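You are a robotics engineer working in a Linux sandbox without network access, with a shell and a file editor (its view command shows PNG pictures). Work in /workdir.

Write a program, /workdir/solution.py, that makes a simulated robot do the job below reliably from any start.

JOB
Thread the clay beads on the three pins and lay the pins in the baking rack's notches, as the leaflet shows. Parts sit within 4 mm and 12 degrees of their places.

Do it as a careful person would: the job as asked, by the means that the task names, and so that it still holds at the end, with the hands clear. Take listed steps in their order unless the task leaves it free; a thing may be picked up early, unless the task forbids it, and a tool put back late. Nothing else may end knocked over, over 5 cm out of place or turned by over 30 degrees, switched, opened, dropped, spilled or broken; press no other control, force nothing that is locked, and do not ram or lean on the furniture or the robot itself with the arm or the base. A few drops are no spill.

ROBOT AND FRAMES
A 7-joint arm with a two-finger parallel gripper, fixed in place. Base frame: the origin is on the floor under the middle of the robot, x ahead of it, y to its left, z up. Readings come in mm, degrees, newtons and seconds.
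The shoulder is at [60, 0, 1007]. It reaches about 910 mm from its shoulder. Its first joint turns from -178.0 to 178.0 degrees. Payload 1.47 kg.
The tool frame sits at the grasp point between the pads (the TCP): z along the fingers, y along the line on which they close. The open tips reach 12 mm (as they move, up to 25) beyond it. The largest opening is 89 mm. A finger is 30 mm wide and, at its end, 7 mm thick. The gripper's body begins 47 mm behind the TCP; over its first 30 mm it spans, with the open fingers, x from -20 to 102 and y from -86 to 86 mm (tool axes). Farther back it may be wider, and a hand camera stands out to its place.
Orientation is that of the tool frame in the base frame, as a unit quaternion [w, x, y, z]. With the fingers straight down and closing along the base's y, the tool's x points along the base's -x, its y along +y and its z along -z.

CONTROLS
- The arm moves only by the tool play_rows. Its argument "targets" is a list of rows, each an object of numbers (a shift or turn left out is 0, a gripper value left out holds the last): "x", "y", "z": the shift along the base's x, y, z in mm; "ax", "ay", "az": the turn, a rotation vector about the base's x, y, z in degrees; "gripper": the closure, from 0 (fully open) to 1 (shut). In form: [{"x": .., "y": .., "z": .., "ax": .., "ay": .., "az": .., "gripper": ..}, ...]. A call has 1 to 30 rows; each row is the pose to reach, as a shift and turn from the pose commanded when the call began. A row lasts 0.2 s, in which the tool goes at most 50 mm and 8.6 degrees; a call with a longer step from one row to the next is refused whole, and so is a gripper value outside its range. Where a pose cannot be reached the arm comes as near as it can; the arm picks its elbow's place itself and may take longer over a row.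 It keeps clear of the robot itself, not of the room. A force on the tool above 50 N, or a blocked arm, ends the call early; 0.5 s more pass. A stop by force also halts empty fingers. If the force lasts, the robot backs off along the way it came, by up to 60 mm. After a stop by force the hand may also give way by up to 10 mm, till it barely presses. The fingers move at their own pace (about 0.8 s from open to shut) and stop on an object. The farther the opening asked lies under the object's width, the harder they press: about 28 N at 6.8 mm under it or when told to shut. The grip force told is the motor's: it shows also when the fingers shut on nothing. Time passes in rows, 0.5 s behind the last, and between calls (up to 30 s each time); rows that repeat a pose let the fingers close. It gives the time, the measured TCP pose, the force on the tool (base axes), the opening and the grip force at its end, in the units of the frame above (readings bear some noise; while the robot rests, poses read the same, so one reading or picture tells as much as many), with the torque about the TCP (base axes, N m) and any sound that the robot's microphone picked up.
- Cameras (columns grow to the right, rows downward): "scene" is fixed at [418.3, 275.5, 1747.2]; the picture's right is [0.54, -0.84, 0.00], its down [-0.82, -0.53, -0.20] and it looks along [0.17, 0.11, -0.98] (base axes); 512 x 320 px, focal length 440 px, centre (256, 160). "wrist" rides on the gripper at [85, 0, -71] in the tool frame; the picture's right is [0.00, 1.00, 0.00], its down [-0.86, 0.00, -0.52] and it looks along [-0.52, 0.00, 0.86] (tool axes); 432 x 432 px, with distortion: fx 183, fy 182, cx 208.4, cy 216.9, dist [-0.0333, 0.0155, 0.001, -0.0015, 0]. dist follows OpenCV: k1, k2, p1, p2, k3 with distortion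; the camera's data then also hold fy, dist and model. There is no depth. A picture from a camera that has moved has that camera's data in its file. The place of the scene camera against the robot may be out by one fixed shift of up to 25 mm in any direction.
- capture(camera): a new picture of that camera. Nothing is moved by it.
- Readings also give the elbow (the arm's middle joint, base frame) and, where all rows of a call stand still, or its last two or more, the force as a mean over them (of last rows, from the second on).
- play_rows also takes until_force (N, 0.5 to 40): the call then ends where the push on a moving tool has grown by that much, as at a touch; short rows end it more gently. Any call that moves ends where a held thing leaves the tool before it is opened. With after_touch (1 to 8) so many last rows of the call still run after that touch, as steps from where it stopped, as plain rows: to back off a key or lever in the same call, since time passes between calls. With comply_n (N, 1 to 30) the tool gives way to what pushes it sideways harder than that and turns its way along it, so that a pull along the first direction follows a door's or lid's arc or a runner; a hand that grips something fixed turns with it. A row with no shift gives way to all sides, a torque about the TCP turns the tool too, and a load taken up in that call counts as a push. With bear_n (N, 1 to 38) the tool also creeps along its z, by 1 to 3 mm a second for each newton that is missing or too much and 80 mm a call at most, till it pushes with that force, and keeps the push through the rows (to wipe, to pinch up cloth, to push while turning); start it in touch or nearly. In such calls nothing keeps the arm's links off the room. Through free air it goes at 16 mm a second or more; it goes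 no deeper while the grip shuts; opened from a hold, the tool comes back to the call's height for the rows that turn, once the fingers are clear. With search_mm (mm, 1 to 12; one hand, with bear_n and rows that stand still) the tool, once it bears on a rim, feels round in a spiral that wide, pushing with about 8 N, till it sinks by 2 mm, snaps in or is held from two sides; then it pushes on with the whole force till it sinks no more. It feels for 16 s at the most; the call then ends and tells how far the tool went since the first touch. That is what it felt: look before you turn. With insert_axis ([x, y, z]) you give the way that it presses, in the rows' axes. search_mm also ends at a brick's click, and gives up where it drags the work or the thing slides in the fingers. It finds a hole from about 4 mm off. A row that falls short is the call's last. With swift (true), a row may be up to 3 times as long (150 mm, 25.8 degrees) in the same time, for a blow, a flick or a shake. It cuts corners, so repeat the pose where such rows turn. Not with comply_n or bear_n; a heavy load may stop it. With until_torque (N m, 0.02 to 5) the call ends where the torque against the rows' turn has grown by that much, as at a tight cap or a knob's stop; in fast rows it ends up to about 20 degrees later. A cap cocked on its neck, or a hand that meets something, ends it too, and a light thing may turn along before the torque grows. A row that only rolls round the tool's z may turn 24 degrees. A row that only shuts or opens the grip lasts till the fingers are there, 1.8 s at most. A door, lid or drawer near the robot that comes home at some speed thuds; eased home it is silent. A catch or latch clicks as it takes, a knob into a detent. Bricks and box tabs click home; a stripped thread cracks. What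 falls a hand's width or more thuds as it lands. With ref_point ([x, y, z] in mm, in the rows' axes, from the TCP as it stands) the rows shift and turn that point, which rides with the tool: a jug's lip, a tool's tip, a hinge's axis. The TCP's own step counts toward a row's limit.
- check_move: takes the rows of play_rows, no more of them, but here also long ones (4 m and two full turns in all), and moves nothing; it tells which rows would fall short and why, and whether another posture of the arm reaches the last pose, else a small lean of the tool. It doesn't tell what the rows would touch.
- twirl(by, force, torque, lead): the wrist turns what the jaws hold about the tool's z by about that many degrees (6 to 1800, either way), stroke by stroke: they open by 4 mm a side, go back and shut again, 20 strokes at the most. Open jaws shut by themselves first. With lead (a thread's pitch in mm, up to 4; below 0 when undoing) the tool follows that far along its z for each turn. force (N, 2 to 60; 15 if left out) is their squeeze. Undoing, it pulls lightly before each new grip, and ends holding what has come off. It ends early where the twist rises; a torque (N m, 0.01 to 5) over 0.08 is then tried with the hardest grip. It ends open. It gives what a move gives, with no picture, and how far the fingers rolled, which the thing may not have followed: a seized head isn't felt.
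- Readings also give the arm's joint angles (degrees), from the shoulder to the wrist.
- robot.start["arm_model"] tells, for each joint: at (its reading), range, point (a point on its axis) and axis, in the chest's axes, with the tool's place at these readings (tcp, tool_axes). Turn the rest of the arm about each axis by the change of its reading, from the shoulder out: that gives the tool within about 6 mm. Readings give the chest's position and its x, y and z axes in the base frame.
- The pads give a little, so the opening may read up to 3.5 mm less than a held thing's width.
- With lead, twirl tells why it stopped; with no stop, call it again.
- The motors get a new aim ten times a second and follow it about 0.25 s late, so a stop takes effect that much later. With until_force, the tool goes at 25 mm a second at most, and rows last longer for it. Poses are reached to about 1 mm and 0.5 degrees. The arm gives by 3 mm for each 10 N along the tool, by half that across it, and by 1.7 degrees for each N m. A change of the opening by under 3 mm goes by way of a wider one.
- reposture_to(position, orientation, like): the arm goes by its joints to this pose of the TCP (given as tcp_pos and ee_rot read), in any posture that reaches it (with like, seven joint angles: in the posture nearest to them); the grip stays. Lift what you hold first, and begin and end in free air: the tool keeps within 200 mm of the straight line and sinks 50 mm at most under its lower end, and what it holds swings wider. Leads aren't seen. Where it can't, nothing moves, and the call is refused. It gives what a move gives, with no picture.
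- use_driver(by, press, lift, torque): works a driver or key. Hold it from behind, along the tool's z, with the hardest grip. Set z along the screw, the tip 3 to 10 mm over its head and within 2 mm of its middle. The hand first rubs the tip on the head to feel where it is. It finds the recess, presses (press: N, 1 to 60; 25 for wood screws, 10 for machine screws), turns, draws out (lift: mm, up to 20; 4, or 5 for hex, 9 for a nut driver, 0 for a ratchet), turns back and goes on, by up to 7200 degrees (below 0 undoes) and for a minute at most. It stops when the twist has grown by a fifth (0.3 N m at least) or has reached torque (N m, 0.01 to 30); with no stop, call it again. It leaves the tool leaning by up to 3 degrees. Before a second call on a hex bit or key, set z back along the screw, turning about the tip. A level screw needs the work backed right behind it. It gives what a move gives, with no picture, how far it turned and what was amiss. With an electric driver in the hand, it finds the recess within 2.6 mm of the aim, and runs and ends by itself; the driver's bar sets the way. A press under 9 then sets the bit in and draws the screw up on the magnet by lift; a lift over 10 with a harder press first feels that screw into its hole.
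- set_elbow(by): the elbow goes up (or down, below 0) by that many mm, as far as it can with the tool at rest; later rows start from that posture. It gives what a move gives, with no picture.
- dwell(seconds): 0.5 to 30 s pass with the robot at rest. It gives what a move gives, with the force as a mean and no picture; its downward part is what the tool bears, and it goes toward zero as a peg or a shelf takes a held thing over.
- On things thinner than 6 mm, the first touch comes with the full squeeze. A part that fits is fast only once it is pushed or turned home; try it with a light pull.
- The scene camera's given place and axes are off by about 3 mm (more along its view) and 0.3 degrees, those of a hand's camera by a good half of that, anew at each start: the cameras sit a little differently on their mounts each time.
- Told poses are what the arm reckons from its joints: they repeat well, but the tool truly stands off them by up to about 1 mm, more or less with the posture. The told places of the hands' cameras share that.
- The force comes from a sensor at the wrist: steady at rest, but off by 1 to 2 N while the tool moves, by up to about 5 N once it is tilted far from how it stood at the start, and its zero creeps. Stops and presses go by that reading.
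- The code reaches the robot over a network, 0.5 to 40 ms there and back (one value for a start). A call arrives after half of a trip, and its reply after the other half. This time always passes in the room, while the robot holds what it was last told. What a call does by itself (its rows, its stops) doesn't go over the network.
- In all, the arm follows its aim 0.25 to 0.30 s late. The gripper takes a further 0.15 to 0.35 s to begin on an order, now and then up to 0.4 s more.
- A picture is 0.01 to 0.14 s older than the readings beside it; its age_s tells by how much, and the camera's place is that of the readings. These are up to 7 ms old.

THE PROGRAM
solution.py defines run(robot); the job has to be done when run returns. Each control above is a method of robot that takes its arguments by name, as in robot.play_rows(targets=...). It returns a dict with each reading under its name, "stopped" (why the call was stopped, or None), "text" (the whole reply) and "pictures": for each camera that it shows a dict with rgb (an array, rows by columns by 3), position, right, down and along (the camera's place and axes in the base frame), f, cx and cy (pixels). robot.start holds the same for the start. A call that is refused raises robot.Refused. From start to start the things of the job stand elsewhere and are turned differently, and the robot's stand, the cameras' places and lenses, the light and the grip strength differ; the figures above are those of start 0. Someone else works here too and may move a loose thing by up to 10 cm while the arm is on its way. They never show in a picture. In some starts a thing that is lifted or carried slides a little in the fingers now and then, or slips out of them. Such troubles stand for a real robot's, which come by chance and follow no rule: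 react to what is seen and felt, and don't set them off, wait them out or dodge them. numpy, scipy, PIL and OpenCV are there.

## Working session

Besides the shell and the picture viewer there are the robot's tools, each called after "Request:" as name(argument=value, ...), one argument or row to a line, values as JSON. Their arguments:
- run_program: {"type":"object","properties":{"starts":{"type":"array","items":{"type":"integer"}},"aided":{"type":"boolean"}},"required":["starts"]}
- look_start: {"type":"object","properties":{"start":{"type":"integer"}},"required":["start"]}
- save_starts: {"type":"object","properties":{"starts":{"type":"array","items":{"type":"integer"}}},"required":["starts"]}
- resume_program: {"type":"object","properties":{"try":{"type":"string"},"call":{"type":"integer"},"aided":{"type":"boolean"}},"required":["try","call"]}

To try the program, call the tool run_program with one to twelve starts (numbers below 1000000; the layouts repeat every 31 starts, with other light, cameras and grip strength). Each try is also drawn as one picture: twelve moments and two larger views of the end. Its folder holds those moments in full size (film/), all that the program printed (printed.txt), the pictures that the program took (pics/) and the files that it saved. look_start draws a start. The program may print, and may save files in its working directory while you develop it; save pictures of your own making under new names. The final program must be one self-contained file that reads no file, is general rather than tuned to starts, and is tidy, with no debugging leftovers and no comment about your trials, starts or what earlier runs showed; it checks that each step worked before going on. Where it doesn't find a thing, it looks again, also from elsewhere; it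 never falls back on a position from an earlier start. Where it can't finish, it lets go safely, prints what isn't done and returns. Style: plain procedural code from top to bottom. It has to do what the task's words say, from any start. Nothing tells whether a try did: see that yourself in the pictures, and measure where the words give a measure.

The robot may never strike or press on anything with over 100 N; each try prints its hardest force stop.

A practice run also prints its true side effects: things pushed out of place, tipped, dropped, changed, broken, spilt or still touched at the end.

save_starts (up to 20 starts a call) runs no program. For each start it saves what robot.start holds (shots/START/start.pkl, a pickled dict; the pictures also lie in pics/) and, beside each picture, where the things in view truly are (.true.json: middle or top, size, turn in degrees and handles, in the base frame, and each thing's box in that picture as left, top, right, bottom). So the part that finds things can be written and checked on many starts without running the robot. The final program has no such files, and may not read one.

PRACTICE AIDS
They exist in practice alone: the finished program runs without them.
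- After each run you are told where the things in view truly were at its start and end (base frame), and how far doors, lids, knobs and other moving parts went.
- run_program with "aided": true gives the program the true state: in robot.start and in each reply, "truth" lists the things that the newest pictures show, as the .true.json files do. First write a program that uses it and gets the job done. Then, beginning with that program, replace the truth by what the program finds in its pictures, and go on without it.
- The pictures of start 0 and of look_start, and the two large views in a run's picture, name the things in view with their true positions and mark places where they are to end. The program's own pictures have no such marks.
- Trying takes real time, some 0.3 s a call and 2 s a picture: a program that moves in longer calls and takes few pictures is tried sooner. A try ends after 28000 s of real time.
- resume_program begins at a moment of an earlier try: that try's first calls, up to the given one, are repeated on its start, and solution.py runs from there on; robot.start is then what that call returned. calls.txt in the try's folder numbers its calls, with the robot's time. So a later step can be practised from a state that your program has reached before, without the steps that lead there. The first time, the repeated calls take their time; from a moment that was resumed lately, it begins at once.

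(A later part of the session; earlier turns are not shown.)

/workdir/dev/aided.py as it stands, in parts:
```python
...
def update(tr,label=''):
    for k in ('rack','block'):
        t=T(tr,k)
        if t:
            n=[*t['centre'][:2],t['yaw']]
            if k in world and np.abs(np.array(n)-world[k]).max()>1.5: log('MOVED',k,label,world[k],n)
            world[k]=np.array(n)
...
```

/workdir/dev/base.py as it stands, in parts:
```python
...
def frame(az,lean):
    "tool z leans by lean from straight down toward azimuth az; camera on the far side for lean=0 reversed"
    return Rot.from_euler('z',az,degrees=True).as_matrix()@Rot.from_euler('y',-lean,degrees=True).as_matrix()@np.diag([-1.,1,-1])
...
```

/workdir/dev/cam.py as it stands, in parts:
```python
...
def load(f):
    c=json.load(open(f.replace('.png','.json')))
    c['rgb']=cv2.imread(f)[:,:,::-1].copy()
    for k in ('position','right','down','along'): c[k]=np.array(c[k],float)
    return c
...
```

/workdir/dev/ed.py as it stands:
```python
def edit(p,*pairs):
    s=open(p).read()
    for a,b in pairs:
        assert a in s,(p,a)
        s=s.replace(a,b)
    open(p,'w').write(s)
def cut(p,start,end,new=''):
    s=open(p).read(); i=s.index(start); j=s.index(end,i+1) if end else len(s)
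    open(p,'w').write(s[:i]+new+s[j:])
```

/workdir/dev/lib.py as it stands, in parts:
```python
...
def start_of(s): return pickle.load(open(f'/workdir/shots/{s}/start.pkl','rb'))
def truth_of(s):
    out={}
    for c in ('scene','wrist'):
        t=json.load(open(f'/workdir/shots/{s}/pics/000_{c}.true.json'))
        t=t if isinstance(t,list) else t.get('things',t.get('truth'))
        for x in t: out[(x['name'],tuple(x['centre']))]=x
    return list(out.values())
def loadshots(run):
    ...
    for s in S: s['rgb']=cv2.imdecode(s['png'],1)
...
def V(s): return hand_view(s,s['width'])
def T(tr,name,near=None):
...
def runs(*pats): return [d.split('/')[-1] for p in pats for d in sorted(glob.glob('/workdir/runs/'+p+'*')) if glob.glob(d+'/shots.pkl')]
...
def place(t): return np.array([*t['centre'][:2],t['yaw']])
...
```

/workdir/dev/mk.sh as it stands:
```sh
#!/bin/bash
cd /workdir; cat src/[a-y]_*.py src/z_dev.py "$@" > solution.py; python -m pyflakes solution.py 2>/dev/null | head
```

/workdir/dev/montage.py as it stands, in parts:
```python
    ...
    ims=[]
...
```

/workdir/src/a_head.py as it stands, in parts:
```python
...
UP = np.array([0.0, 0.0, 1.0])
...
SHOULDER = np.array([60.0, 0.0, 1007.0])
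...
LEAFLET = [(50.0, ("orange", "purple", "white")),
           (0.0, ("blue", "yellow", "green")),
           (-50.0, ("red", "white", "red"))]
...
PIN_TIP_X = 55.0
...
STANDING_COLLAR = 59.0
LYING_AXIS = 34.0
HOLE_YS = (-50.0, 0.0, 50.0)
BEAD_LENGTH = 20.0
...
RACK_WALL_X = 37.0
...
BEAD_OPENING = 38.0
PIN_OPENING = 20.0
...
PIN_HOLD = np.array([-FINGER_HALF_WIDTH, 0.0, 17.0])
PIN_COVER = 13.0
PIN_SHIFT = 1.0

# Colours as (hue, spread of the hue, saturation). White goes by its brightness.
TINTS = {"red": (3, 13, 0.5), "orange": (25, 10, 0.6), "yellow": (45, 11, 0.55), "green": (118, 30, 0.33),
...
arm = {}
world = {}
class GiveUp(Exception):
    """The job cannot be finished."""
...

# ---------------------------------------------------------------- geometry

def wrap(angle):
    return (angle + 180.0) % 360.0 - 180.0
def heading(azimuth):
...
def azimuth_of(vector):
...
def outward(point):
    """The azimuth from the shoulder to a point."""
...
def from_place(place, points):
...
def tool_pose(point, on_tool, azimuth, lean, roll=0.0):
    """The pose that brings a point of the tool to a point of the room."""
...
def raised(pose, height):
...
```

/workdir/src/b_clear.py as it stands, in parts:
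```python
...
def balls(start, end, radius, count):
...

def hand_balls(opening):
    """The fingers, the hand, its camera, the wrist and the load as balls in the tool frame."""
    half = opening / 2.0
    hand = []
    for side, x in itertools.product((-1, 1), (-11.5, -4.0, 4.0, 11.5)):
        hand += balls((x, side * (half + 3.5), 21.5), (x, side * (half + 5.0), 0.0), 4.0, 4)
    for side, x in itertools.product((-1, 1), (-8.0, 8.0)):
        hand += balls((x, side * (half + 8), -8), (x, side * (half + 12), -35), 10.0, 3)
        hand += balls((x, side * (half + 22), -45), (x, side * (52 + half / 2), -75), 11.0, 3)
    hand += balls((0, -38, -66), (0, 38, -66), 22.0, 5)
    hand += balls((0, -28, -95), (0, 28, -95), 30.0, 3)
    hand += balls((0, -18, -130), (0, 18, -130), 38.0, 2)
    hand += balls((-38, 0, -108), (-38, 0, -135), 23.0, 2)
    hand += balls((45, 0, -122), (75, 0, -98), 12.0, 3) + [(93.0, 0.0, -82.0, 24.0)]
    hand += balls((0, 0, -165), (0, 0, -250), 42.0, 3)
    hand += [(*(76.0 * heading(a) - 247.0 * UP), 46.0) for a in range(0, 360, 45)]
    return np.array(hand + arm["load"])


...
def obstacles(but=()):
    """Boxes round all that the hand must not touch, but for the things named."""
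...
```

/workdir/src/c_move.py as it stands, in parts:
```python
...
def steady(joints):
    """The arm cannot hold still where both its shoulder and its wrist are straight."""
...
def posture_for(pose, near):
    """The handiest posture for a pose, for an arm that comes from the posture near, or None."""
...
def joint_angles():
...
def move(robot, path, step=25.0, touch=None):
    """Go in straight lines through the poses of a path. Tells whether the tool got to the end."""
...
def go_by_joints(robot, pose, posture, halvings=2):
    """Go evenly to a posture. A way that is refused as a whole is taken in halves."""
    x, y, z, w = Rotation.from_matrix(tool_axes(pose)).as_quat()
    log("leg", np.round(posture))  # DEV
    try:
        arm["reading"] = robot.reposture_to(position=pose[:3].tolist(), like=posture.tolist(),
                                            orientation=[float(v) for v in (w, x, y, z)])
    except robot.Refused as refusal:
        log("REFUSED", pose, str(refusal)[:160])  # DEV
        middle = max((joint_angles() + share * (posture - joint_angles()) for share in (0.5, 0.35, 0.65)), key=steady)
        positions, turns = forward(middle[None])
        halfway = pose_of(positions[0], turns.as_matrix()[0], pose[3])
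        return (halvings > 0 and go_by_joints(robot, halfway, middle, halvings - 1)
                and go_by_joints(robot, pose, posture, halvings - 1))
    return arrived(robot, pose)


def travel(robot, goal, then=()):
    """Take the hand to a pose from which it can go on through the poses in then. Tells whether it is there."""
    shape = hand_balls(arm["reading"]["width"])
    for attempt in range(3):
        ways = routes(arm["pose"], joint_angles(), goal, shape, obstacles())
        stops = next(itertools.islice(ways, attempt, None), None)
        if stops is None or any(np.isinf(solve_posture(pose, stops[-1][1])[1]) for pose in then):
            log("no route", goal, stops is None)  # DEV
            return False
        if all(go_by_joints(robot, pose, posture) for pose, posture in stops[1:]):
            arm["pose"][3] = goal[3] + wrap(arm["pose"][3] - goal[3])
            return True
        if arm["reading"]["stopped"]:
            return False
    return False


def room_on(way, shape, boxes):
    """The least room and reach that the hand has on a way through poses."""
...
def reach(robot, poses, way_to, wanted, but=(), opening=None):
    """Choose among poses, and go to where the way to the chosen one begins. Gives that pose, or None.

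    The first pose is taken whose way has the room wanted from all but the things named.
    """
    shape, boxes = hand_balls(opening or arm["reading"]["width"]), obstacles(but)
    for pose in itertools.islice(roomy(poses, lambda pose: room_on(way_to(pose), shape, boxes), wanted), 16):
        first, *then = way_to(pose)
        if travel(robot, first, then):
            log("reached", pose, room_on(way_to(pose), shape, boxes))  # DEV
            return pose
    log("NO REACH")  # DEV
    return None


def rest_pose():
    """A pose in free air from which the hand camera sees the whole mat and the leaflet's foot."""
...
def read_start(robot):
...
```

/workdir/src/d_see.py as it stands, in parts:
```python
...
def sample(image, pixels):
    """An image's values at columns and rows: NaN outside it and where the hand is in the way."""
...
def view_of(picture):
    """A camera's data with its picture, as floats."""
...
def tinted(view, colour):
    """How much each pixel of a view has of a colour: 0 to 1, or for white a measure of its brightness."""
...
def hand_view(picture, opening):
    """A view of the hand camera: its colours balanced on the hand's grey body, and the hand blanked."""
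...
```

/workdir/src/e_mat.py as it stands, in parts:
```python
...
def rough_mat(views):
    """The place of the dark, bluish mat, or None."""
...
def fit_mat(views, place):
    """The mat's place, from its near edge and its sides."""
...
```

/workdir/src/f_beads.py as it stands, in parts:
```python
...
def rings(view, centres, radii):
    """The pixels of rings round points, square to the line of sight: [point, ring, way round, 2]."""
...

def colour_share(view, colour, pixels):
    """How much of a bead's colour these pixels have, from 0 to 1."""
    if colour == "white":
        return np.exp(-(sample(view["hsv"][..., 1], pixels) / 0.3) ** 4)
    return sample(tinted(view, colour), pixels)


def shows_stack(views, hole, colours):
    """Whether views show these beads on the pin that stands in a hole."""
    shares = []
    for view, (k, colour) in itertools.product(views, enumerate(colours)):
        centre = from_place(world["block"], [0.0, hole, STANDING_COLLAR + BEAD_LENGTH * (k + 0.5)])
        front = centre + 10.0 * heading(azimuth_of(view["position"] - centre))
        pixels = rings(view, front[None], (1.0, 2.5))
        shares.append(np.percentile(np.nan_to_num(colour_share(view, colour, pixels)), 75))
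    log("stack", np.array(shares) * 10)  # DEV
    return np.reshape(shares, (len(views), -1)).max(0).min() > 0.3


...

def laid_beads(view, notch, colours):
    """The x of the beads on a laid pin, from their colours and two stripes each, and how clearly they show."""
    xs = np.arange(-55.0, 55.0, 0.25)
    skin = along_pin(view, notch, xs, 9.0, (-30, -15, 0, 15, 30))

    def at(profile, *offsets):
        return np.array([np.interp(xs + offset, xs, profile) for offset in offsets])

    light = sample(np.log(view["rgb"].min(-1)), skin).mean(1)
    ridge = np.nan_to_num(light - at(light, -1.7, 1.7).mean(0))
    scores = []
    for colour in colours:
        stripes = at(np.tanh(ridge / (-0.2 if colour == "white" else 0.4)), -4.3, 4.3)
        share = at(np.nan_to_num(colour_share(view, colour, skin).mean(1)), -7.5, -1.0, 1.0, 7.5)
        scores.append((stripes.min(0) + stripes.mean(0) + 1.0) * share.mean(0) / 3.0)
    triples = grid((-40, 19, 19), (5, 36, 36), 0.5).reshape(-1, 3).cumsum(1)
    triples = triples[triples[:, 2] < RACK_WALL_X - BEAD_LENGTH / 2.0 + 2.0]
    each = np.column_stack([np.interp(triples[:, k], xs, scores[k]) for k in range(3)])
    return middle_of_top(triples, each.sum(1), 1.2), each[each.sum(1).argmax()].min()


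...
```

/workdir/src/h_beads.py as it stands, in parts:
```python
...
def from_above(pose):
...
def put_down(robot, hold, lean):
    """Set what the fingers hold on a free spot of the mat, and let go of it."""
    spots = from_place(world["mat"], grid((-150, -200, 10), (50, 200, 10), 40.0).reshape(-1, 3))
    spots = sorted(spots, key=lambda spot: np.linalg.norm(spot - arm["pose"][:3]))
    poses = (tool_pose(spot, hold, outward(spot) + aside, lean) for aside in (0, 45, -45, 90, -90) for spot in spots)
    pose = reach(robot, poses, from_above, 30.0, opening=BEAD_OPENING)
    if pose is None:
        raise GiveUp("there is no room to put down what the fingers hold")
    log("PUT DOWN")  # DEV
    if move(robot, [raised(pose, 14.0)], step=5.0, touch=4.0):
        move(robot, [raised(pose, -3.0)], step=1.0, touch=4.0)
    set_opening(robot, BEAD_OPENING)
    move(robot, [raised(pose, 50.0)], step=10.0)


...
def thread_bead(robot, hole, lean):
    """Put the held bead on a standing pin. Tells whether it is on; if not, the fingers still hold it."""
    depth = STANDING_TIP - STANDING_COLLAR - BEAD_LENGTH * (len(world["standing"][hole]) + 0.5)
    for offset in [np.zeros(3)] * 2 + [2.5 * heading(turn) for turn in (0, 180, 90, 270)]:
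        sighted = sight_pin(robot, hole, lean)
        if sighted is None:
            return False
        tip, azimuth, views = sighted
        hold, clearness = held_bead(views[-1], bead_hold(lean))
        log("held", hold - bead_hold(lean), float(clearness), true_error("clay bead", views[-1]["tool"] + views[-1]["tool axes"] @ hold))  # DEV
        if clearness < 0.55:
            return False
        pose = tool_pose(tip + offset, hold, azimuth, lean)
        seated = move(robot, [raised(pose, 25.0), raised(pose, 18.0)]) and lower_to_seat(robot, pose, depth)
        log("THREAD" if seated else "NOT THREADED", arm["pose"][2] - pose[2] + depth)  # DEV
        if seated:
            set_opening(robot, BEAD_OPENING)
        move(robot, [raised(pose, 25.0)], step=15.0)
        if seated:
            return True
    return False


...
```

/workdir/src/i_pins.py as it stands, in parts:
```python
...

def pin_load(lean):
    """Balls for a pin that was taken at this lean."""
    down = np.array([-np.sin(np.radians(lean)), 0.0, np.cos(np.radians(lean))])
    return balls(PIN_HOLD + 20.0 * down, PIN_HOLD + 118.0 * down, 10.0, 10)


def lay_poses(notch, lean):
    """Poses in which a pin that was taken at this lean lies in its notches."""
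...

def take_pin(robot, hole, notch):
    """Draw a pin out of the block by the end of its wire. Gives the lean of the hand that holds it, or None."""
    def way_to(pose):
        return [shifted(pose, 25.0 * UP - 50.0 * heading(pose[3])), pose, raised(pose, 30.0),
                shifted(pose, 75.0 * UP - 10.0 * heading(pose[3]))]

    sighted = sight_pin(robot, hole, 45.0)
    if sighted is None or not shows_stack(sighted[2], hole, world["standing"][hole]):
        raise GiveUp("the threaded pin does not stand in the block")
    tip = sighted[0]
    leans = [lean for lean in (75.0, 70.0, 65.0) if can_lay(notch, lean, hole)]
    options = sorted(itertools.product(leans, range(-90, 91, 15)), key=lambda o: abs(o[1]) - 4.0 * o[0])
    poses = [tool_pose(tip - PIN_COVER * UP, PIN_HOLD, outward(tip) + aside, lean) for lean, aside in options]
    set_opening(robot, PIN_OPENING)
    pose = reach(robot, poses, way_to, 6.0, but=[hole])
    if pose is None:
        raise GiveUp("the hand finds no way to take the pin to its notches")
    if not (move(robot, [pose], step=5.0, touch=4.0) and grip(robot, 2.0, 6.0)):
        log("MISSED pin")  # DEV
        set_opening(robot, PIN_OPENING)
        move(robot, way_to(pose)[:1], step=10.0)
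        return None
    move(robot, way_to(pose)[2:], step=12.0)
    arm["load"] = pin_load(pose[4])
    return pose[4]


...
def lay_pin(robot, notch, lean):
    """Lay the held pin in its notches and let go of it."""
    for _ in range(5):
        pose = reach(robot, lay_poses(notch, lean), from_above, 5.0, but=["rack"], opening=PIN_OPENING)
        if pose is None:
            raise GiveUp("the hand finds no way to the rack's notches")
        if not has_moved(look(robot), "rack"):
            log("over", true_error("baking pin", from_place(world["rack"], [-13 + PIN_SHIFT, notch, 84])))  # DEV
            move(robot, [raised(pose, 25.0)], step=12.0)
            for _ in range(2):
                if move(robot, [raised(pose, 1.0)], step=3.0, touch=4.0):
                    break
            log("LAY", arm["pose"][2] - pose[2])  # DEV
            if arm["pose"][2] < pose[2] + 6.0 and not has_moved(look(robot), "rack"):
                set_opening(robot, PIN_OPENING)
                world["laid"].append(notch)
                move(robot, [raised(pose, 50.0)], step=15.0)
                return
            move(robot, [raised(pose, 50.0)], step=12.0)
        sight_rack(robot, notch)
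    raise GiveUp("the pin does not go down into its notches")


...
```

```bash
cd /workdir && sed -n 36,62p runs/018_start2/log.txt | cut -c1-200; grep -B6 -A8 "EARLY" runs/018_start9/log.txt | cut -c1-200; python - <<'EOF'
exec(open('/workdir/dev/lib.py').read())
print([ (t['name'],t['centre'],t['yaw'],t['size']) for t in truth_of(4) if 'clay bead' not in t['name']][:14])
S=loadshots('018_start4'); print(S[-1]['world'])
EOF
```

```text
33 grip 38.00 38.40 0.00 [-0.4, 0.0, -0.5]
33 leg [15.0, 12.0, 0.0, 168.0, 0.0, -45.0, -0.0]
35 at [464.6, 107.2, 820.3, 14.8, 45.0, 0.0] [-0.8, 0.4, -0.4, -0.2, -0.1, -0.1] [14.0, 12.0, 2.0, 168.0, 1.0, -45.0, -1.0] [-1.1, -0.8, -0.7] 38.40 
35 reached [464.6, 107.2, 770.3, 14.8, 45.0, 0.0] 34.40
36 shot 5 fetch_bead<add_bead
36 still block [0.4, 0.6, 0.1] 0.43 err [0.5, 0.2, 0.1]
36 still rack [0.8, 0.2, 0.2] 0.35 err [0.2, 0.1, -0.4]
36 bead orange 1.98 [-0.1, -0.5, -0.0] err [0.3, -0.6, 0.0] tilt 0
38 at [464.5, 106.6, 795.3, 14.8, 45.0, 0.0] [0.4, -0.5, 0.1, -0.2, 0.0, -0.1] [13.0, 20.0, 2.0, 166.0, 1.0, -51.0, -1.0] [-0.7, -0.7, -1.1] 38.40 
40 at [464.5, 106.6, 770.3, 14.8, 45.0, 0.0] [0.3, -0.2, 0.1, -0.2, 0.0, -0.1] [14.0, 28.0, 2.0, 164.0, 1.0, -56.0, -1.0] [-0.7, -0.4, -1.1] 38.40 
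41 grip 0.00 19.80 24.20 [-0.6, -0.8, -1.4]
42 at [464.5, 106.6, 820.3, 14.8, 45.0, 0.0] [-0.1, -0.3, 0.0, 0.3, -0.1, -0.1] [13.0, 12.0, 2.0, 168.0, -0.0, -45.0, -1.0] [-0.8, -1.0, -1.1] 19.80 
42 leg [39.0, 2.0, 0.0, 130.0, -65.0, 43.0, 109.0]
42 REFUSED [519.8, 239.2, 931.3, -22.1, 45.0, 0.0] it found no way there; nothing moved
42 leg [22.0, 8.0, 1.0, 155.0, -23.0, -14.0, 38.0]
44 at [453.7, 223.8, 808.1, 11.9, 27.8, 12.3] [-0.2, 0.7, 0.2, -0.2, -0.0, -0.1] [21.0, 8.0, 3.0, 155.0, -18.0, -14.0, 34.0] [-0.5, 0.0, -0.9] 19.80 
44 leg [39.0, 2.0, 0.0, 130.0, -65.0, 43.0, 109.0]
44 REFUSED [519.8, 239.2, 931.3, -22.1, 45.0, 0.0] it found no way there; nothing moved
44 leg [30.0, 5.0, 2.0, 143.0, -42.0, 15.0, 72.0]
44 REFUSED [457.5, 253.3, 831.1, -0.8, 22.8, 3.0] it found no way there; nothing moved
44 leg [30.0, -14.0, 0.0, 153.0, 10.0, 11.0, 12.0]
44 REFUSED [453.7, 224.0, 920.0, 11.9, 27.8, 12.3] it found no way there; nothing moved
44 leg [25.0, -3.0, 2.0, 154.0, -4.0, -1.0, 23.0]
45 settle [-0.7, 2.3, -0.3, 0.2, -0.1, 0.2]
46 SHORT [467.1, 216.4, 864.4, 10.7, 28.8, 9.4] [-3.1, 4.9, -0.3, 0.9, 0.1, -0.3] [25.0, -3.0, 3.0, 154.0, -6.0, -1.0, 24.0] [-6.2, 8.8, -2.4] 19.80 
46 leg [28.0, -12.0, 1.0, 152.0, -2.0, 10.0, 21.0]
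48 at [464.0, 221.3, 920.0, 11.6, 28.9, 9.1] [0.2, 0.3, 0.2, -0.4, -0.1, -0.0] [27.0, -12.0, 2.0, 152.0, -2.0, 10.0, 22.0] [-0.3, -0.7, -0.3] 19.80 
419 shot 50 sight_pin<thread_bead
419 still block [0.5, 0.2, 0.1] 0.65 err [-0.2, -1.1, -0.6]
419 wire [0.9, 0.3, 0.0] 0.43 err [0.3, -0.7, 0.0] tilt 0
419 held [-1.9, 0.1, -1.9] 1.52 err [-0.6, -0.3, -0.9] tilt 6
421 at [757.7, 65.9, 924.3, -34.9, 45.0, 0.0] [-0.2, -0.2, 0.3, 0.1, 0.1, 0.1] [15.0, 31.0, -4.0, 94.0, -57.0, 35.0, 89.0] [0.3, 0.3, 0.2] 19.60 
423 SHORT [757.7, 65.9, 856.3, -34.9, 45.0, 0.0] [0.3, -0.1, 35.0, 0.1, 0.3, 0.2] [16.0, 34.0, -6.0, 95.0, -60.0, 32.0, 94.0] [0.8, 0.4, 0.0] 19.60 stopped in row 9: the force on the tool changed by a
423 EARLY STOP 14.98 57.00
424 at [758.0, 65.8, 893.3, -34.7, 45.3, 0.2] [0.1, -0.1, -0.1, -0.1, -0.3, -0.4] [16.0, 34.0, -6.0, 94.0, -60.0, 33.0, 93.0] [0.5, 0.1, 0.2] 19.60 
426 at [757.7, 65.9, 856.3, -34.9, 45.0, 0.0] [-0.5, 0.1, -0.1, 0.1, 0.1, -0.3] [17.0, 38.0, -8.0, 94.0, -63.0, 30.0, 98.0] [0.5, 0.6, 0.1] 19.60 
429 SHORT [757.7, 65.9, 843.3, -34.9, 45.0, 0.0] [0.3, 0.2, 5.5, 0.0, 0.2, -0.1] [17.0, 38.0, -8.0, 94.0, -64.0, 30.0, 99.0] [0.3, 0.3, 0.5] 19.60 stopped in row 13: the force on the tool changed by a
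429 THREAD -0.48
430 grip 38.00 38.40 0.00 [0.2, 0.1, 0.1]
432 at [757.7, 65.9, 931.3, -34.9, 45.0, 0.0] [-1.1, -0.1, -0.2, -0.1, -0.3, 0.1] [15.0, 30.0, -5.0, 94.0, -56.0, 35.0, 88.0] [0.7, 0.4, 0.1] 38.40 
433 grip 38.00 38.40 0.10 [0.6, 0.3, -0.2]
433 leg [-16.0, 3.0, -0.0, 112.0, 0.0, 20.0, -0.0]
[('steel baking rack', [632.0, -218.0, 763.0], -21.0, [100.0, 170.0, 46.0]), ('baking pin', [566.0, 9.0, 818.0], -93.0, [12.0, 12.0, 136.0]), ('baking pin', [616.0, 6.0, 818.0], -93.0, [12.0, 12.0, 136.0]), ('baking pin', [666.0, 4.0, 818.0], -93.0, [12.0, 12.0, 136.0]), ('drilled pin block', [616.0, 6.0, 754.0], -93.0, [60.0, 150.0, 28.0]), ('dark green clay log', [541.0, 209.0, 760.0], -110.0, [47.0, 12.0, 40.0]), ('medium red clay log', [625.0, 158.0, 760.0], 40.0, [28.0, 23.0, 40.0])]
{'beads': [{'colour': 'red', 'centre': array([ 677.5, -410. ,  750. ]), 'upright': np.True_, 'sureness': np.float32(1.8652829)}, {'colour': 'green', 'centre': array([ 743.4, -237.8,  750. ]), 'upright': np.True_, 'sureness': np.float32(1.8066189)}, {'colour': 'yellow', 'centre': array([466. , -98.5, 750. ]), 'upright': np.True_, 'sureness': np.float32(1.7533251)}, {'colour': 'white', 'centre': array([ 413.9, -131. ,  750. ]), 'upright': np.True_, 'sureness': np.float32(1.7021317)}, {'colour': 'red', 'centre': array([593. , -64.8, 750. ]), 'upright': np.True_, 'sureness': np.float32(1.4576735)}, {'colour': 'blue', 'centre': array([ 478., -234.,  750.]), 'upright': np.True_, 'sureness': np.float32(1.2049795)}, {'colour': 'white', 'centre': array([ 638.3, -309.2,  750. ]), 'upright': np.True_, 'sureness': np.float32(0.968187)}], 'laid': [], 'standing': {-50.0: [], 0.0: [], 50.0: ['orange', 'purple', 'white']}, 'mat': array([ 623., -195.,   -0.]), 'leaflet': array([ 784., -212.,   -0.]), 'block':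 array([616.6,   3.9,  87. ]), 'rack': array([ 631. , -218.9,  -21.4])}
```

```bash
cd /workdir && cat > dev/worlds.py <<'EOF'
# true worlds of the 31 layouts, for offline planning checks
exec(open('/workdir/dev/lib.py').read())
W={}
for s in range(31):
    st=start_of(s)
    class R: start=st
    read_start(R)
    views=[view_of(st['pictures']['scene']),hand_view(st['pictures']['wrist'],88.7)]
    mat=fit_mat(views,rough_mat(views))
    tr=truth_of(s)+(truth_of(s+31) if s+31<40 else [])
    for r in glob.glob('/workdir/runs/*_start%d/shots.pkl'%s):
        S=pickle.load(open(r,'rb'))
        for x in S[:5]: tr+= (x.get('truth') or [])
    rack=T(tr,'baking rack'); block=T(tr,'pin block'); L=T(tr,'bead leaflet')
    pins=sorted({tuple(t['centre']) for t in tr if t['name']=='baking pin'})
    if block is None:
        P=np.array(pins); c=P.mean(0) if len(P)==3 else None
        block={'centre':c,'yaw':T(tr,'baking pin')['yaw']} if c is not None else None
    leaf=np.r_[np.array(L['centre'][:2])-96.5*heading(L['yaw']+90)[:2],L['yaw']+90] if L else np.r_[from_place(mat,[110,20,0])[:2],mat[2]]
    beads={}
    for t in tr:
        if 'clay bead' in t['name'] and all(np.linalg.norm(np.array(t['centre'])-b['centre'])>15 for b in beads.values()): beads[len(beads)]={'colour':t['name'].split()[0],'centre':np.array(t['centre'],float),'upright':True,'sureness':2}
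    if rack is None or block is None: print(s,'missing',rack is None,block is None); continue
    W[s]=dict(mat=mat,leaflet=leaf,rack=place(rack),block=place(block),beads=list(beads.values()),laid=[],standing={h:[] for h in HOLE_YS})
    print(s,mat,leaf,L is not None,place(rack),place(block),len(beads))
pickle.dump(W,open('/workdir/dev/worlds.pkl','wb'))
EOF
python dev/worlds.py
```

```text
0 [567.  459.   44.5] [638.2 606.4  47. ] True [ 431.  343. -163.] [430. 588. -66.] 9
1 [ 614. -284.    0.] [ 779.5 -285.     0. ] True [ 619. -270.  -97.] [ 667. -135.  -80.] 9
2 [641.   8.   0.] [738.9  27.6   5. ] True [610.  63. -95.] [622. 165. -90.] 9
3 [ 632. -177.    0.] [ 779.5 -185.     0. ] True [ 494. -244.   88.] [ 669.  -17. -111.] 9
4 [ 645. -199.   -0.] [ 782.5 -210.     0. ] True [ 632. -218.  -21.] [616.   6. -93.] 9
5 [ 680. -133.    0.] [ 828.6 -167.4    2. ] True [ 606. -107.   72.] [ 653.   37. -103.] 9
6 [ 625. -196.   -0.] [ 756.5 -147.7    1. ] True [ 608. -221.  167.] [624. -50. -63.] 9
7 [ 623. -147.   -0.] [ 770.5 -178.     0. ] True [ 581. -122. -179.] [614.  53. -96.] 9
8 [ 671. -147.    0.] [810.5 -84.3  -1. ] True [ 685. -131.  -77.] [660.  24. -64.] 9
9 [673. -48.   0.] [818.5  -4.    0. ] True [701. -57. -82.] [711.  63. -88.] 9
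10 [623. -94.   0.] [779.5 -85.    0. ] True [433. -82. 144.] [621.  97. -76.] 9
11 [ 623. -196.    0.] [ 733. -176.    0.] False [ 607. -209.  -99.] [665.   5. -72.] 9
12 [ 676.  -248.     0.5] [ 829.5 -179.7    1. ] True [ 494. -123.  165.] [ 717. -103.  -89.] 9
13 [ 617. -195.    0.] [ 778.6 -184.1    3. ] True [ 622. -185.  -90.] [640. -30. -78.] 9
14 [ 624. -162.    0.] [ 734. -142.    0.] False [ 616. -213.   87.] [636.7  46.7 -96. ] 9
15 [ 613. -136.    0.] [ 723. -116.    0.] False [ 613. -174.   -3.] [ 670.   33. -109.] 9
16 [ 634. -180.   -0.] [ 744. -160.   -0.] False [ 674. -213.  -95.] [678. -61. -91.] 9
17 [ 623. -198.   -0.] [ 733. -178.   -0.] False [ 623. -230.  -97.] [673.   2. -71.] 9
18 [ 609. -191.   -0.] [ 719. -171.   -0.] False [ 647. -199. -115.] [501. -30. -71.] 9
19 [626. -96.  -0.] [714.5 -26.    0. ] True [501. -54.  92.] [ 561.   61. -100.] 9
20 [622.  10.   1.] [731.6  31.9   1. ] False [662.   6. -70.] [604. 155. -81.] 9
21 [687. -49.  -0.] [797. -29.  -0.] False [694. -27. -83.] [604.  140.3 -80. ] 9
22 [621. -95.  -0.] [767.5 -35.    0. ] True [599. -37.  90.] [622.  65. -90.] 9
23 [ 621. -146.    0.] [ 777.5 -138.7    1. ] True [ 432. -266.  -22.] [ 645.   49. -103.] 9
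24 [ 623. -200.    0.] [ 733. -180.    0.] False [ 647. -211.   85.] [ 562.    2. -108.] 9
25 [ 619. -200.    0.] [ 729. -180.    0.] False [ 624. -226.  -84.] [523. -65. -67.] 9
26 [ 627.  -198.    -0.5] [ 737.2 -179.    -0.5] False [ 658. -200.  -84.] [534.7 -24.  -98. ] 9
27 [621.   4.   0.] [731.  24.   0.] False [562.  20.  77.] [616. 153. -78.] 9
28 [673. -53.  -0.] [783. -33.  -0.] False [ 605.  -20. -119.] [669. 162. -96.] 9
29 [ 671. -223.   -0.] [ 833.5 -208.3   -1. ] True [ 672. -235.  -90.] [ 591.  -57. -129.] 9
30 [ 635.  -194.     0.5] [ 744.8 -173.     0.5] False [ 601. -201.  -83.] [626.  12. -63.] 9
```

```bash
cd /workdir && cat > dev/e7.py <<'EOF'
exec(open('/workdir/dev/lib.py').read())
W=pickle.load(open('/workdir/dev/worlds.pkl','rb'))
for s,w in W.items():
    class R: start=start_of(s)
    read_start(R); world.clear(); world.update(w); world['beads']=[]
    near=posture_for(rest_pose(),np.array([0,-20,0,130,0,40,0.]))
    out=[]
    holes=sorted(HOLE_YS,key=lambda y: np.linalg.norm(from_place(world["block"], [0, y, 0]) - SHOULDER))
    for (notch,_),hole in zip(LEAFLET,holes):
        del world['standing'][hole]
        shape,boxes=hand_balls(PIN_OPENING),obstacles(['rack'])
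        row=[]
        for lean in (75,85,95,105):
            g=[(min(room_on(from_above(p),shape,boxes),99) if all(posture_for(q,near) is not None for q in from_above(p)) else -99) for p in lay_poses(notch,lean)]
            row.append('%3.0f/%3.0f'%(g[0],max(g[1:])))
        out.append(' '.join(row))
    print('%2d'%s,'%4.0f'%wrap(w['rack'][2]-outward(w['rack'])),' | '.join(out))
EOF
python dev/e7.py
```

```text
 0  154  77/ 67  83/ 72  85/ 75  85/ 74 |  77/ 67  83/ 72  85/ 75  85/ 74 |  77/ 67  83/ 72  85/ 75  85/ 74
 1  -71  -1/ 58  18/ 72  35/ 75  50/ 74 |  42/ 67  63/ 72  82/ 75  85/ 74 |  77/ 67  83/ 72  85/ 75  85/ 74
 2 -102  69/ 67  69/ 70  69/ 71  68/ 63 |  77/ 67  83/ 72  85/ 75  81/ 74 |  77/ 67  83/ 72  85/ 75  85/ 74
 3  117  77/ 67  83/ 72  85/ 75  85/ 74 |  77/ 67  83/ 72  85/ 75  85/ 74 |  75/ 67  83/ 72  85/ 75  85/ 74
 4   -0 -99/-99  19/ 22  44/ 54  65/ 68 | -99/-99  21/ 18  60/ 65  81/ 74 | -99/-99  19/ 22  66/ 65  85/ 74
 5   83  28/ 37  24/ 42  25/ 42  33/ 42 |  26/ 41  24/ 46  26/ 46  35/ 46 |  48/ 45  51/ 50  51/ 51  51/ 51
 6 -171  77/ 67  83/ 72  85/ 75  85/ 74 |  75/ 67  76/ 72  77/ 75  79/ 74 |  31/ 30  32/ 31  32/ 33  32/ 35
 7 -166  77/ 67  83/ 72  85/ 75  85/ 74 |  77/ 67  83/ 72  85/ 75  85/ 74 |  77/ 67  82/ 72  81/ 75  81/ 74
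 8  -65 -99/ 46  -5/ 49  16/ 53  36/ 57 |  13/ 67  38/ 72  61/ 75  81/ 74 |  54/ 67  80/ 72  85/ 75  85/ 74
 9  -77 -99/ 44   1/ 48  14/ 52  26/ 54 |  32/ 67  48/ 72  62/ 75  74/ 74 |  77/ 67  83/ 72  85/ 75  85/ 74
10  156  77/ 67  83/ 72  85/ 75  85/ 74 | -99/ 67  83/ 72  85/ 75  85/ 74 | -99/ 67  83/ 72  85/ 75  85/ 74
11  -78  45/ 67  60/ 70  69/ 70  69/ 71 |  77/ 67  83/ 72  85/ 75  85/ 74 |  77/ 67  83/ 72  85/ 75  85/ 74
12 -179 -99/ 67  83/ 72 -99/ 75  85/ 74 | -99/ 67 -99/ 72 -99/ 75 -99/ 74 | -99/ 67  83/ 72 -99/ 75  85/ 74
13  -72  28/ 67  47/ 72  64/ 75  79/ 74 |  72/ 67  83/ 72  85/ 75  85/ 74 |  77/ 67  83/ 72  85/ 75  85/ 74
14  108  71/ 67  83/ 72  85/ 75  85/ 74 |  70/ 67  83/ 72  85/ 75  85/ 74 |  49/ 49  51/ 53  53/ 56  53/ 57
15   14 -33/-33 -10/-11  14/ 14  40/ 39 | -30/-32  -8/ -8  17/ 16  42/ 41 |  -3/-30  -6/ -6  19/ 18  44/ 43
16  -76 -99/ 16 -99/ 20   8/ 21  18/ 21 |  23/ 58  40/ 61  55/ 62  61/ 62 |  68/ 67  83/ 72  85/ 75  85/ 74
17  -75  17/ 53  34/ 56  49/ 57  54/ 58 |  62/ 67  80/ 72  85/ 75  85/ 74 |  77/ 67  83/ 72  85/ 75  85/ 74
18  -96  36/ 40  37/ 40  38/ 41  36/ 42 |  76/ 67  76/ 72  77/ 75  75/ 74 |  77/ 67  83/ 72  85/ 75  85/ 74
19   99  30/ 32  32/ 32  32/ 34  33/ 37 |  19/ 20  19/ 20  19/ 21  20/ 24 |   9/ 10   9/ 10   9/ 10  11/ 14
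20  -71  -8/ -5  -4/ -2  -2/  2   0/  6 |  33/ 36  37/ 39  39/ 43  41/ 47 |  74/ 67  78/ 72  80/ 75  82/ 74
21  -81   1/ 33  14/ 36  25/ 40  33/ 42 |  48/ 67  62/ 72  73/ 75  81/ 74 |  77/ 67  83/ 72  85/ 75  85/ 74
22   94  -1/  1  -1/  3   0/  4   5/  8 |  -1/ -1  -1/ -1   0/ -2   5/  1 |  -1/ -1  -1/ -1   0/ -2   5/  1
23   14  77/ 67  83/ 72  85/ 75  85/ 74 |  64/ 67  81/ 72  85/ 75  85/ 74 |  18/ 67  35/ 72  52/ 75  69/ 74
24  105  -6/  9   8/ 20  25/ 36  46/ 57 |  32/ 25  38/ 31  48/ 31  64/ 49 |  19/ 20  21/ 24  23/ 27  24/ 28
25  -62  -2/ 35  23/ 39  39/ 43  40/ 44 |  38/ 67  65/ 72  82/ 75  83/ 74 |  73/ 66  83/ 72  85/ 75  85/ 74
26  -66 -99/ 12   3/ 16  16/ 20  17/ 21 |  22/ 54  46/ 59  59/ 61  60/ 62 |  62/ 67  83/ 72  85/ 75  85/ 74
27   75  10/ 12  10/ 12  10/ 14  12/ 14 |  16/ 17  17/ 16  16/ 17  18/ 20 |  35/ 37  37/ 37  37/ 38  38/ 39
28 -117  77/ 67  83/ 72  85/ 75  85/ 74 |  77/ 67  83/ 72  85/ 75  85/ 74 |  77/ 67  83/ 72  85/ 75  85/ 74
29  -69 -99/ 54 -99/ 59   0/ 63  17/ 74 |   4/ 62  26/ 72  46/ 75  64/ 74 |  46/ 67  69/ 72  85/ 75  85/ 74
30  -63  29/ 67  54/ 71  72/ 74  74/ 74 |  69/ 67  83/ 72  85/ 75  85/ 74 |  77/ 67  83/ 72  85/ 75  85/ 74
```

```bash
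cd /workdir && cat > /tmp/p.py <<'EOF'
exec(open('/workdir/dev/ed.py').read())
edit('src/b_clear.py',
('''def hand_balls(opening):
    """The fingers, the hand, its camera, the wrist and the load as balls in the tool frame."""''',
'''def hand_balls(opening, load=()):
    """The fingers, the hand, its camera, the wrist and a load as balls in the tool frame."""'''),
('return np.array(hand + arm["load"])','return np.array([*hand, *load])'))
edit('src/c_move.py',
('''        middle = max((joint_angles() + share * (posture - joint_angles()) for share in (0.5, 0.35, 0.65)), key=steady)
''','''        middle = max((joint_angles() + share * (posture - joint_angles()) for share in (0.5, 0.35, 0.65)), key=steady)
        if halvings == 0 or not steady(middle):
            return False
'''),
('''        return (halvings > 0 and go_by_joints(robot, halfway, middle, halvings - 1)
                and go_by_joints(robot, pose, posture, halvings - 1))
''','''        return go_by_joints(robot, halfway, middle, halvings - 1) and go_by_joints(robot, pose, posture, halvings - 1)
'''),
('''    shape = hand_balls(arm["reading"]["width"])
    for attempt''','''    shape = hand_balls(arm["reading"]["width"], arm["load"])
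    for attempt'''),
('''    The first pose is taken whose way has the room wanted from all but the things named.
    """
    shape, boxes = hand_balls(opening or arm["reading"]["width"]), obstacles(but)
''','''    The first pose is taken whose way has the room wanted from all but the things named: for the
    hand as it is, or for an empty one with the opening given.
    """
    shape = hand_balls(opening) if opening else hand_balls(arm["reading"]["width"], arm["load"])
    boxes = obstacles(but)
'''))
edit('src/h_beads.py',("pose = reach(robot, poses, from_above, 30.0, opening=BEAD_OPENING)","pose = reach(robot, poses, from_above, 35.0)"))
cut('src/f_beads.py','def shows_stack','\n\n# ------','''def shows_stack(views, hole, colours):
    """Whether views show these beads on the pin that stands in a hole."""
    shares = []
    for view, (k, colour) in itertools.product(views, enumerate(colours)):
        centre = from_place(world["block"], [0.0, hole, STANDING_COLLAR + BEAD_LENGTH * (k + 0.5)])
        front = centre + 10.0 * heading(azimuth_of(view["position"] - centre)) + np.outer((-4, 0, 4, 8), UP)
        shares.append(np.nan_to_num(colour_share(view, colour, rings(view, front, (1.5,)))).mean((1, 2)).max())
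    log("stack", np.array(shares) * 10)  # DEV
    return np.reshape(shares, (len(views), -1)).max(0).min() > 0.2
''')
cut('src/i_pins.py','def pin_load','def take_pin','''def along_held_pin(lean, distance):
    """The point in the tool frame that far from the grip along a pin that was taken at this lean."""
    return PIN_HOLD + distance * np.array([-np.sin(np.radians(lean)), 0.0, np.cos(np.radians(lean))])


def lay_poses(notch, lean):
    """Poses in which to let go of a pin that was taken at this lean. Some need it to pivot in the fingers."""
    seat = from_place(world["rack"], [PIN_GRIP_X, notch, LYING_AXIS])
    azimuth = outward(seat) + wrap(world["rack"][2] - outward(seat))
    options = [(0, roll) for roll in (0, 15, -15, 30, -30)] + list(itertools.product((10, 20, 30), (0, 15, -15)))
    return [tool_pose(seat, PIN_HOLD, azimuth, lean - 90.0 + pivot, roll) for pivot, roll in options]


def lay_way(notch, lean, pose):
    """The way down to such a pose: the wire first meets the notch on the side of the handle."""
    far_notch = from_place(world["rack"], [-RACK_WALL_X - 1.5, notch, LYING_AXIS])
    meeting = tool_pose(far_notch, along_held_pin(lean, PIN_GRIP_X + RACK_WALL_X + 1.5), *pose[3:])
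    return [raised(meeting, 45.0), meeting, pose]


def can_lay(notch, lean, hole):
    shape, boxes = hand_balls(PIN_OPENING), obstacles([hole, "rack"])
    return any(room_on(lay_way(notch, lean, pose), shape, boxes) > 2.0 and posture_for(pose, joint_angles()) is not None
               for pose in lay_poses(notch, lean))


''')
edit('src/i_pins.py',('arm["load"] = pin_load(pose[4])','arm["load"] = balls(along_held_pin(pose[4], 20.0), along_held_pin(pose[4], 116.0), 9.0, 10)'),
('''        pose = reach(robot, lay_poses(notch, lean), from_above, 5.0, but=["rack"], opening=PIN_OPENING)
''','''        pose = reach(robot, lay_poses(notch, lean), lambda pose: lay_way(notch, lean, pose), 5.0, ["rack"], PIN_OPENING)
'''),
('''            move(robot, [raised(pose, 25.0)], step=12.0)
            for _ in range(2):
                if move(robot, [raised(pose, 1.0)], step=3.0, touch=4.0):
                    break
            log("LAY", arm["pose"][2] - pose[2])  # DEV
''','''            above, meeting, _ = lay_way(notch, lean, pose)
            move(robot, [raised(meeting, 25.0)], step=12.0)
            if not move(robot, [raised(meeting, 1.0), raised(pose, 1.0)], step=3.0, touch=4.0):
                move(robot, [raised(pose, 1.0)], step=2.0, touch=5.0)
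            log("LAY", arm["pose"][2] - pose[2], pose[4] + 90 - lean, pose[5])  # DEV
'''),
('''                move(robot, [raised(pose, 50.0)], step=15.0)
                return
            move(robot, [raised(pose, 50.0)], step=12.0)
''','''                move(robot, [raised(pose, 20.0), above], step=15.0)
                return
            move(robot, [raised(pose, 20.0), above], step=12.0)
'''))
edit('src/a_head.py',("PIN_SHIFT = 1.0\n","PIN_SHIFT = 1.0\nPIN_GRIP_X = PIN_TIP_X + PIN_SHIFT - PIN_COVER\n"))
EOF
python /tmp/p.py && dev/mk.sh; cat > dev/e6.py <<'EOF'
exec(open('/workdir/dev/lib.py').read())
def log(*a): print(*a)
for r in runs('017','018'):
  S=[s for s in loadshots(r) if s['label']=='sight_pin<take_pin']
  for a,b in zip(S[::2],S[1::2]):
    arm['camera shift']=a['shift']; world.update(a['world'])
    hole=[h for h,x in world['standing'].items() if len(x)==3][0]
    shows_stack([V(a),V(b)],hole,world['standing'][hole])
EOF
python dev/e6.py
```

```text
stack [9.5 7.1 9.9 9.  7.8 9.9]
stack [6.8 9.4 8.4 7.3 9.3 9. ]
stack [8.3 9.5 9.6 8.9 9.8 9.7]
stack [8.6 4.5 9.8 9.4 7.7 9.9]
stack [8.2 8.7 9.5 8.1 9.1 9.5]
stack [8.4 9.2 9.5 8.8 9.7 9.8]
stack [ 9.   5.2  9.9  9.1  8.  10. ]
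stack [5.6 9.1 8.4 6.1 9.4 8. ]
stack [8.8 9.1 9.3 8.7 9.8 9.5]
stack [8.4 1.  9.8 7.8 2.1 9.9]
stack [8.9 8.1 9.9 8.2 8.6 9.9]
stack [7.4 9.5 8.5 6.5 9.1 8.6]
stack [8.4 9.6 9.7 8.9 9.8 9.6]
stack [ 8.7  6.   9.9  8.3  7.2 10. ]
stack [8.6 2.8 9.8 9.  6.4 9.9]
stack [5.1 9.2 8.6 5.4 8.8 9. ]
stack [8.1 9.4 9.5 7.7 9.7 9.7]
stack [ 8.2  8.  10.   8.5  3.6 10. ]
stack [ 8.4  3.   9.9  8.1  5.5 10. ]
stack [8.  5.5 9.9 8.4 6.2 9.9]
stack [8.9 4.3 9.9 8.8 6.3 9.9]
stack [8.9 3.6 9.8 8.7 6.2 9.9]
stack [8.5 8.6 9.8 8.4 8.7 9.9]
stack [7.8 9.4 9.1 7.  9.4 9.4]
stack [ 8.9  9.7  9.7  8.4  9.9 10. ]
```

```bash
cd /workdir && cat > /tmp/p.py <<'EOF'
exec(open('/workdir/dev/ed.py').read())
cut('src/f_beads.py','def colour_share','\n\n# ------','')
edit('src/f_beads.py',('def laid_beads(','''def colour_share(view, colour, pixels):
    """How much of a bead's colour these pixels have, from 0 to 1."""
    if colour == "white":
        return np.exp(-(sample(view["hsv"][..., 1], pixels) / 0.3) ** 4)
    return sample(tinted(view, colour), pixels)


def laid_beads('''))
edit('src/i_pins.py',('''    if sighted is None or not shows_stack(sighted[2], hole, world["standing"][hole]):
        raise GiveUp("the threaded pin does not stand in the block")
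''','''    if sighted is None:
        raise GiveUp("the hand finds no way to the threaded pin")
'''))
EOF
python /tmp/p.py && dev/mk.sh; grep -n -A6 "eigh" src/f_beads.py
```

```text
92:    """The tip of the pin that stands in a hole, from its wire above a height, and how clearly that shows."""
93-    foot = from_place(world["block"], [0.0, hole, 0.0])
94:    heights = np.linspace(lowest, STANDING_TIP - 3.0, 24)
95-    shifts = grid((-7, -7, 0), (7, 7, 0), 0.25).reshape(-1, 3)
96:    wires = foot + heights[:, None] * UP + shifts[:, None] * (heights[:, None] / STANDING_TIP)
97-    scores, clearness = -0.004 * (shifts ** 2).sum(1), []
98-    for view in views:
99-        across = 3.3 * heading(azimuth_of(foot - view["position"]) + 90.0)
100-        image = softened(view["rgb"], 0.5)
101-        left, middle, right = (sample(image, project(view, wires + way * across)) for way in (-1, 0, 1))
102-        steps = [np.linalg.norm(np.nan_to_num(middle - side).reshape(len(shifts), 8, 3, 3).mean(2), axis=-1)
--
118:    return azimuth_of(np.linalg.eigh(slopes @ slopes.T)[1][:, -1])
119-
120-
121-
122-
123-# ---------------------------------------------------------------- measuring a pin in the rack
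124-
--
170:    scores = sum(weight * np.interp(shifts + x, xs, wood) for x, weight in probes)
171-    return middle_of_top(shifts[:, None], scores, 3.0)[0], scores.max()
```

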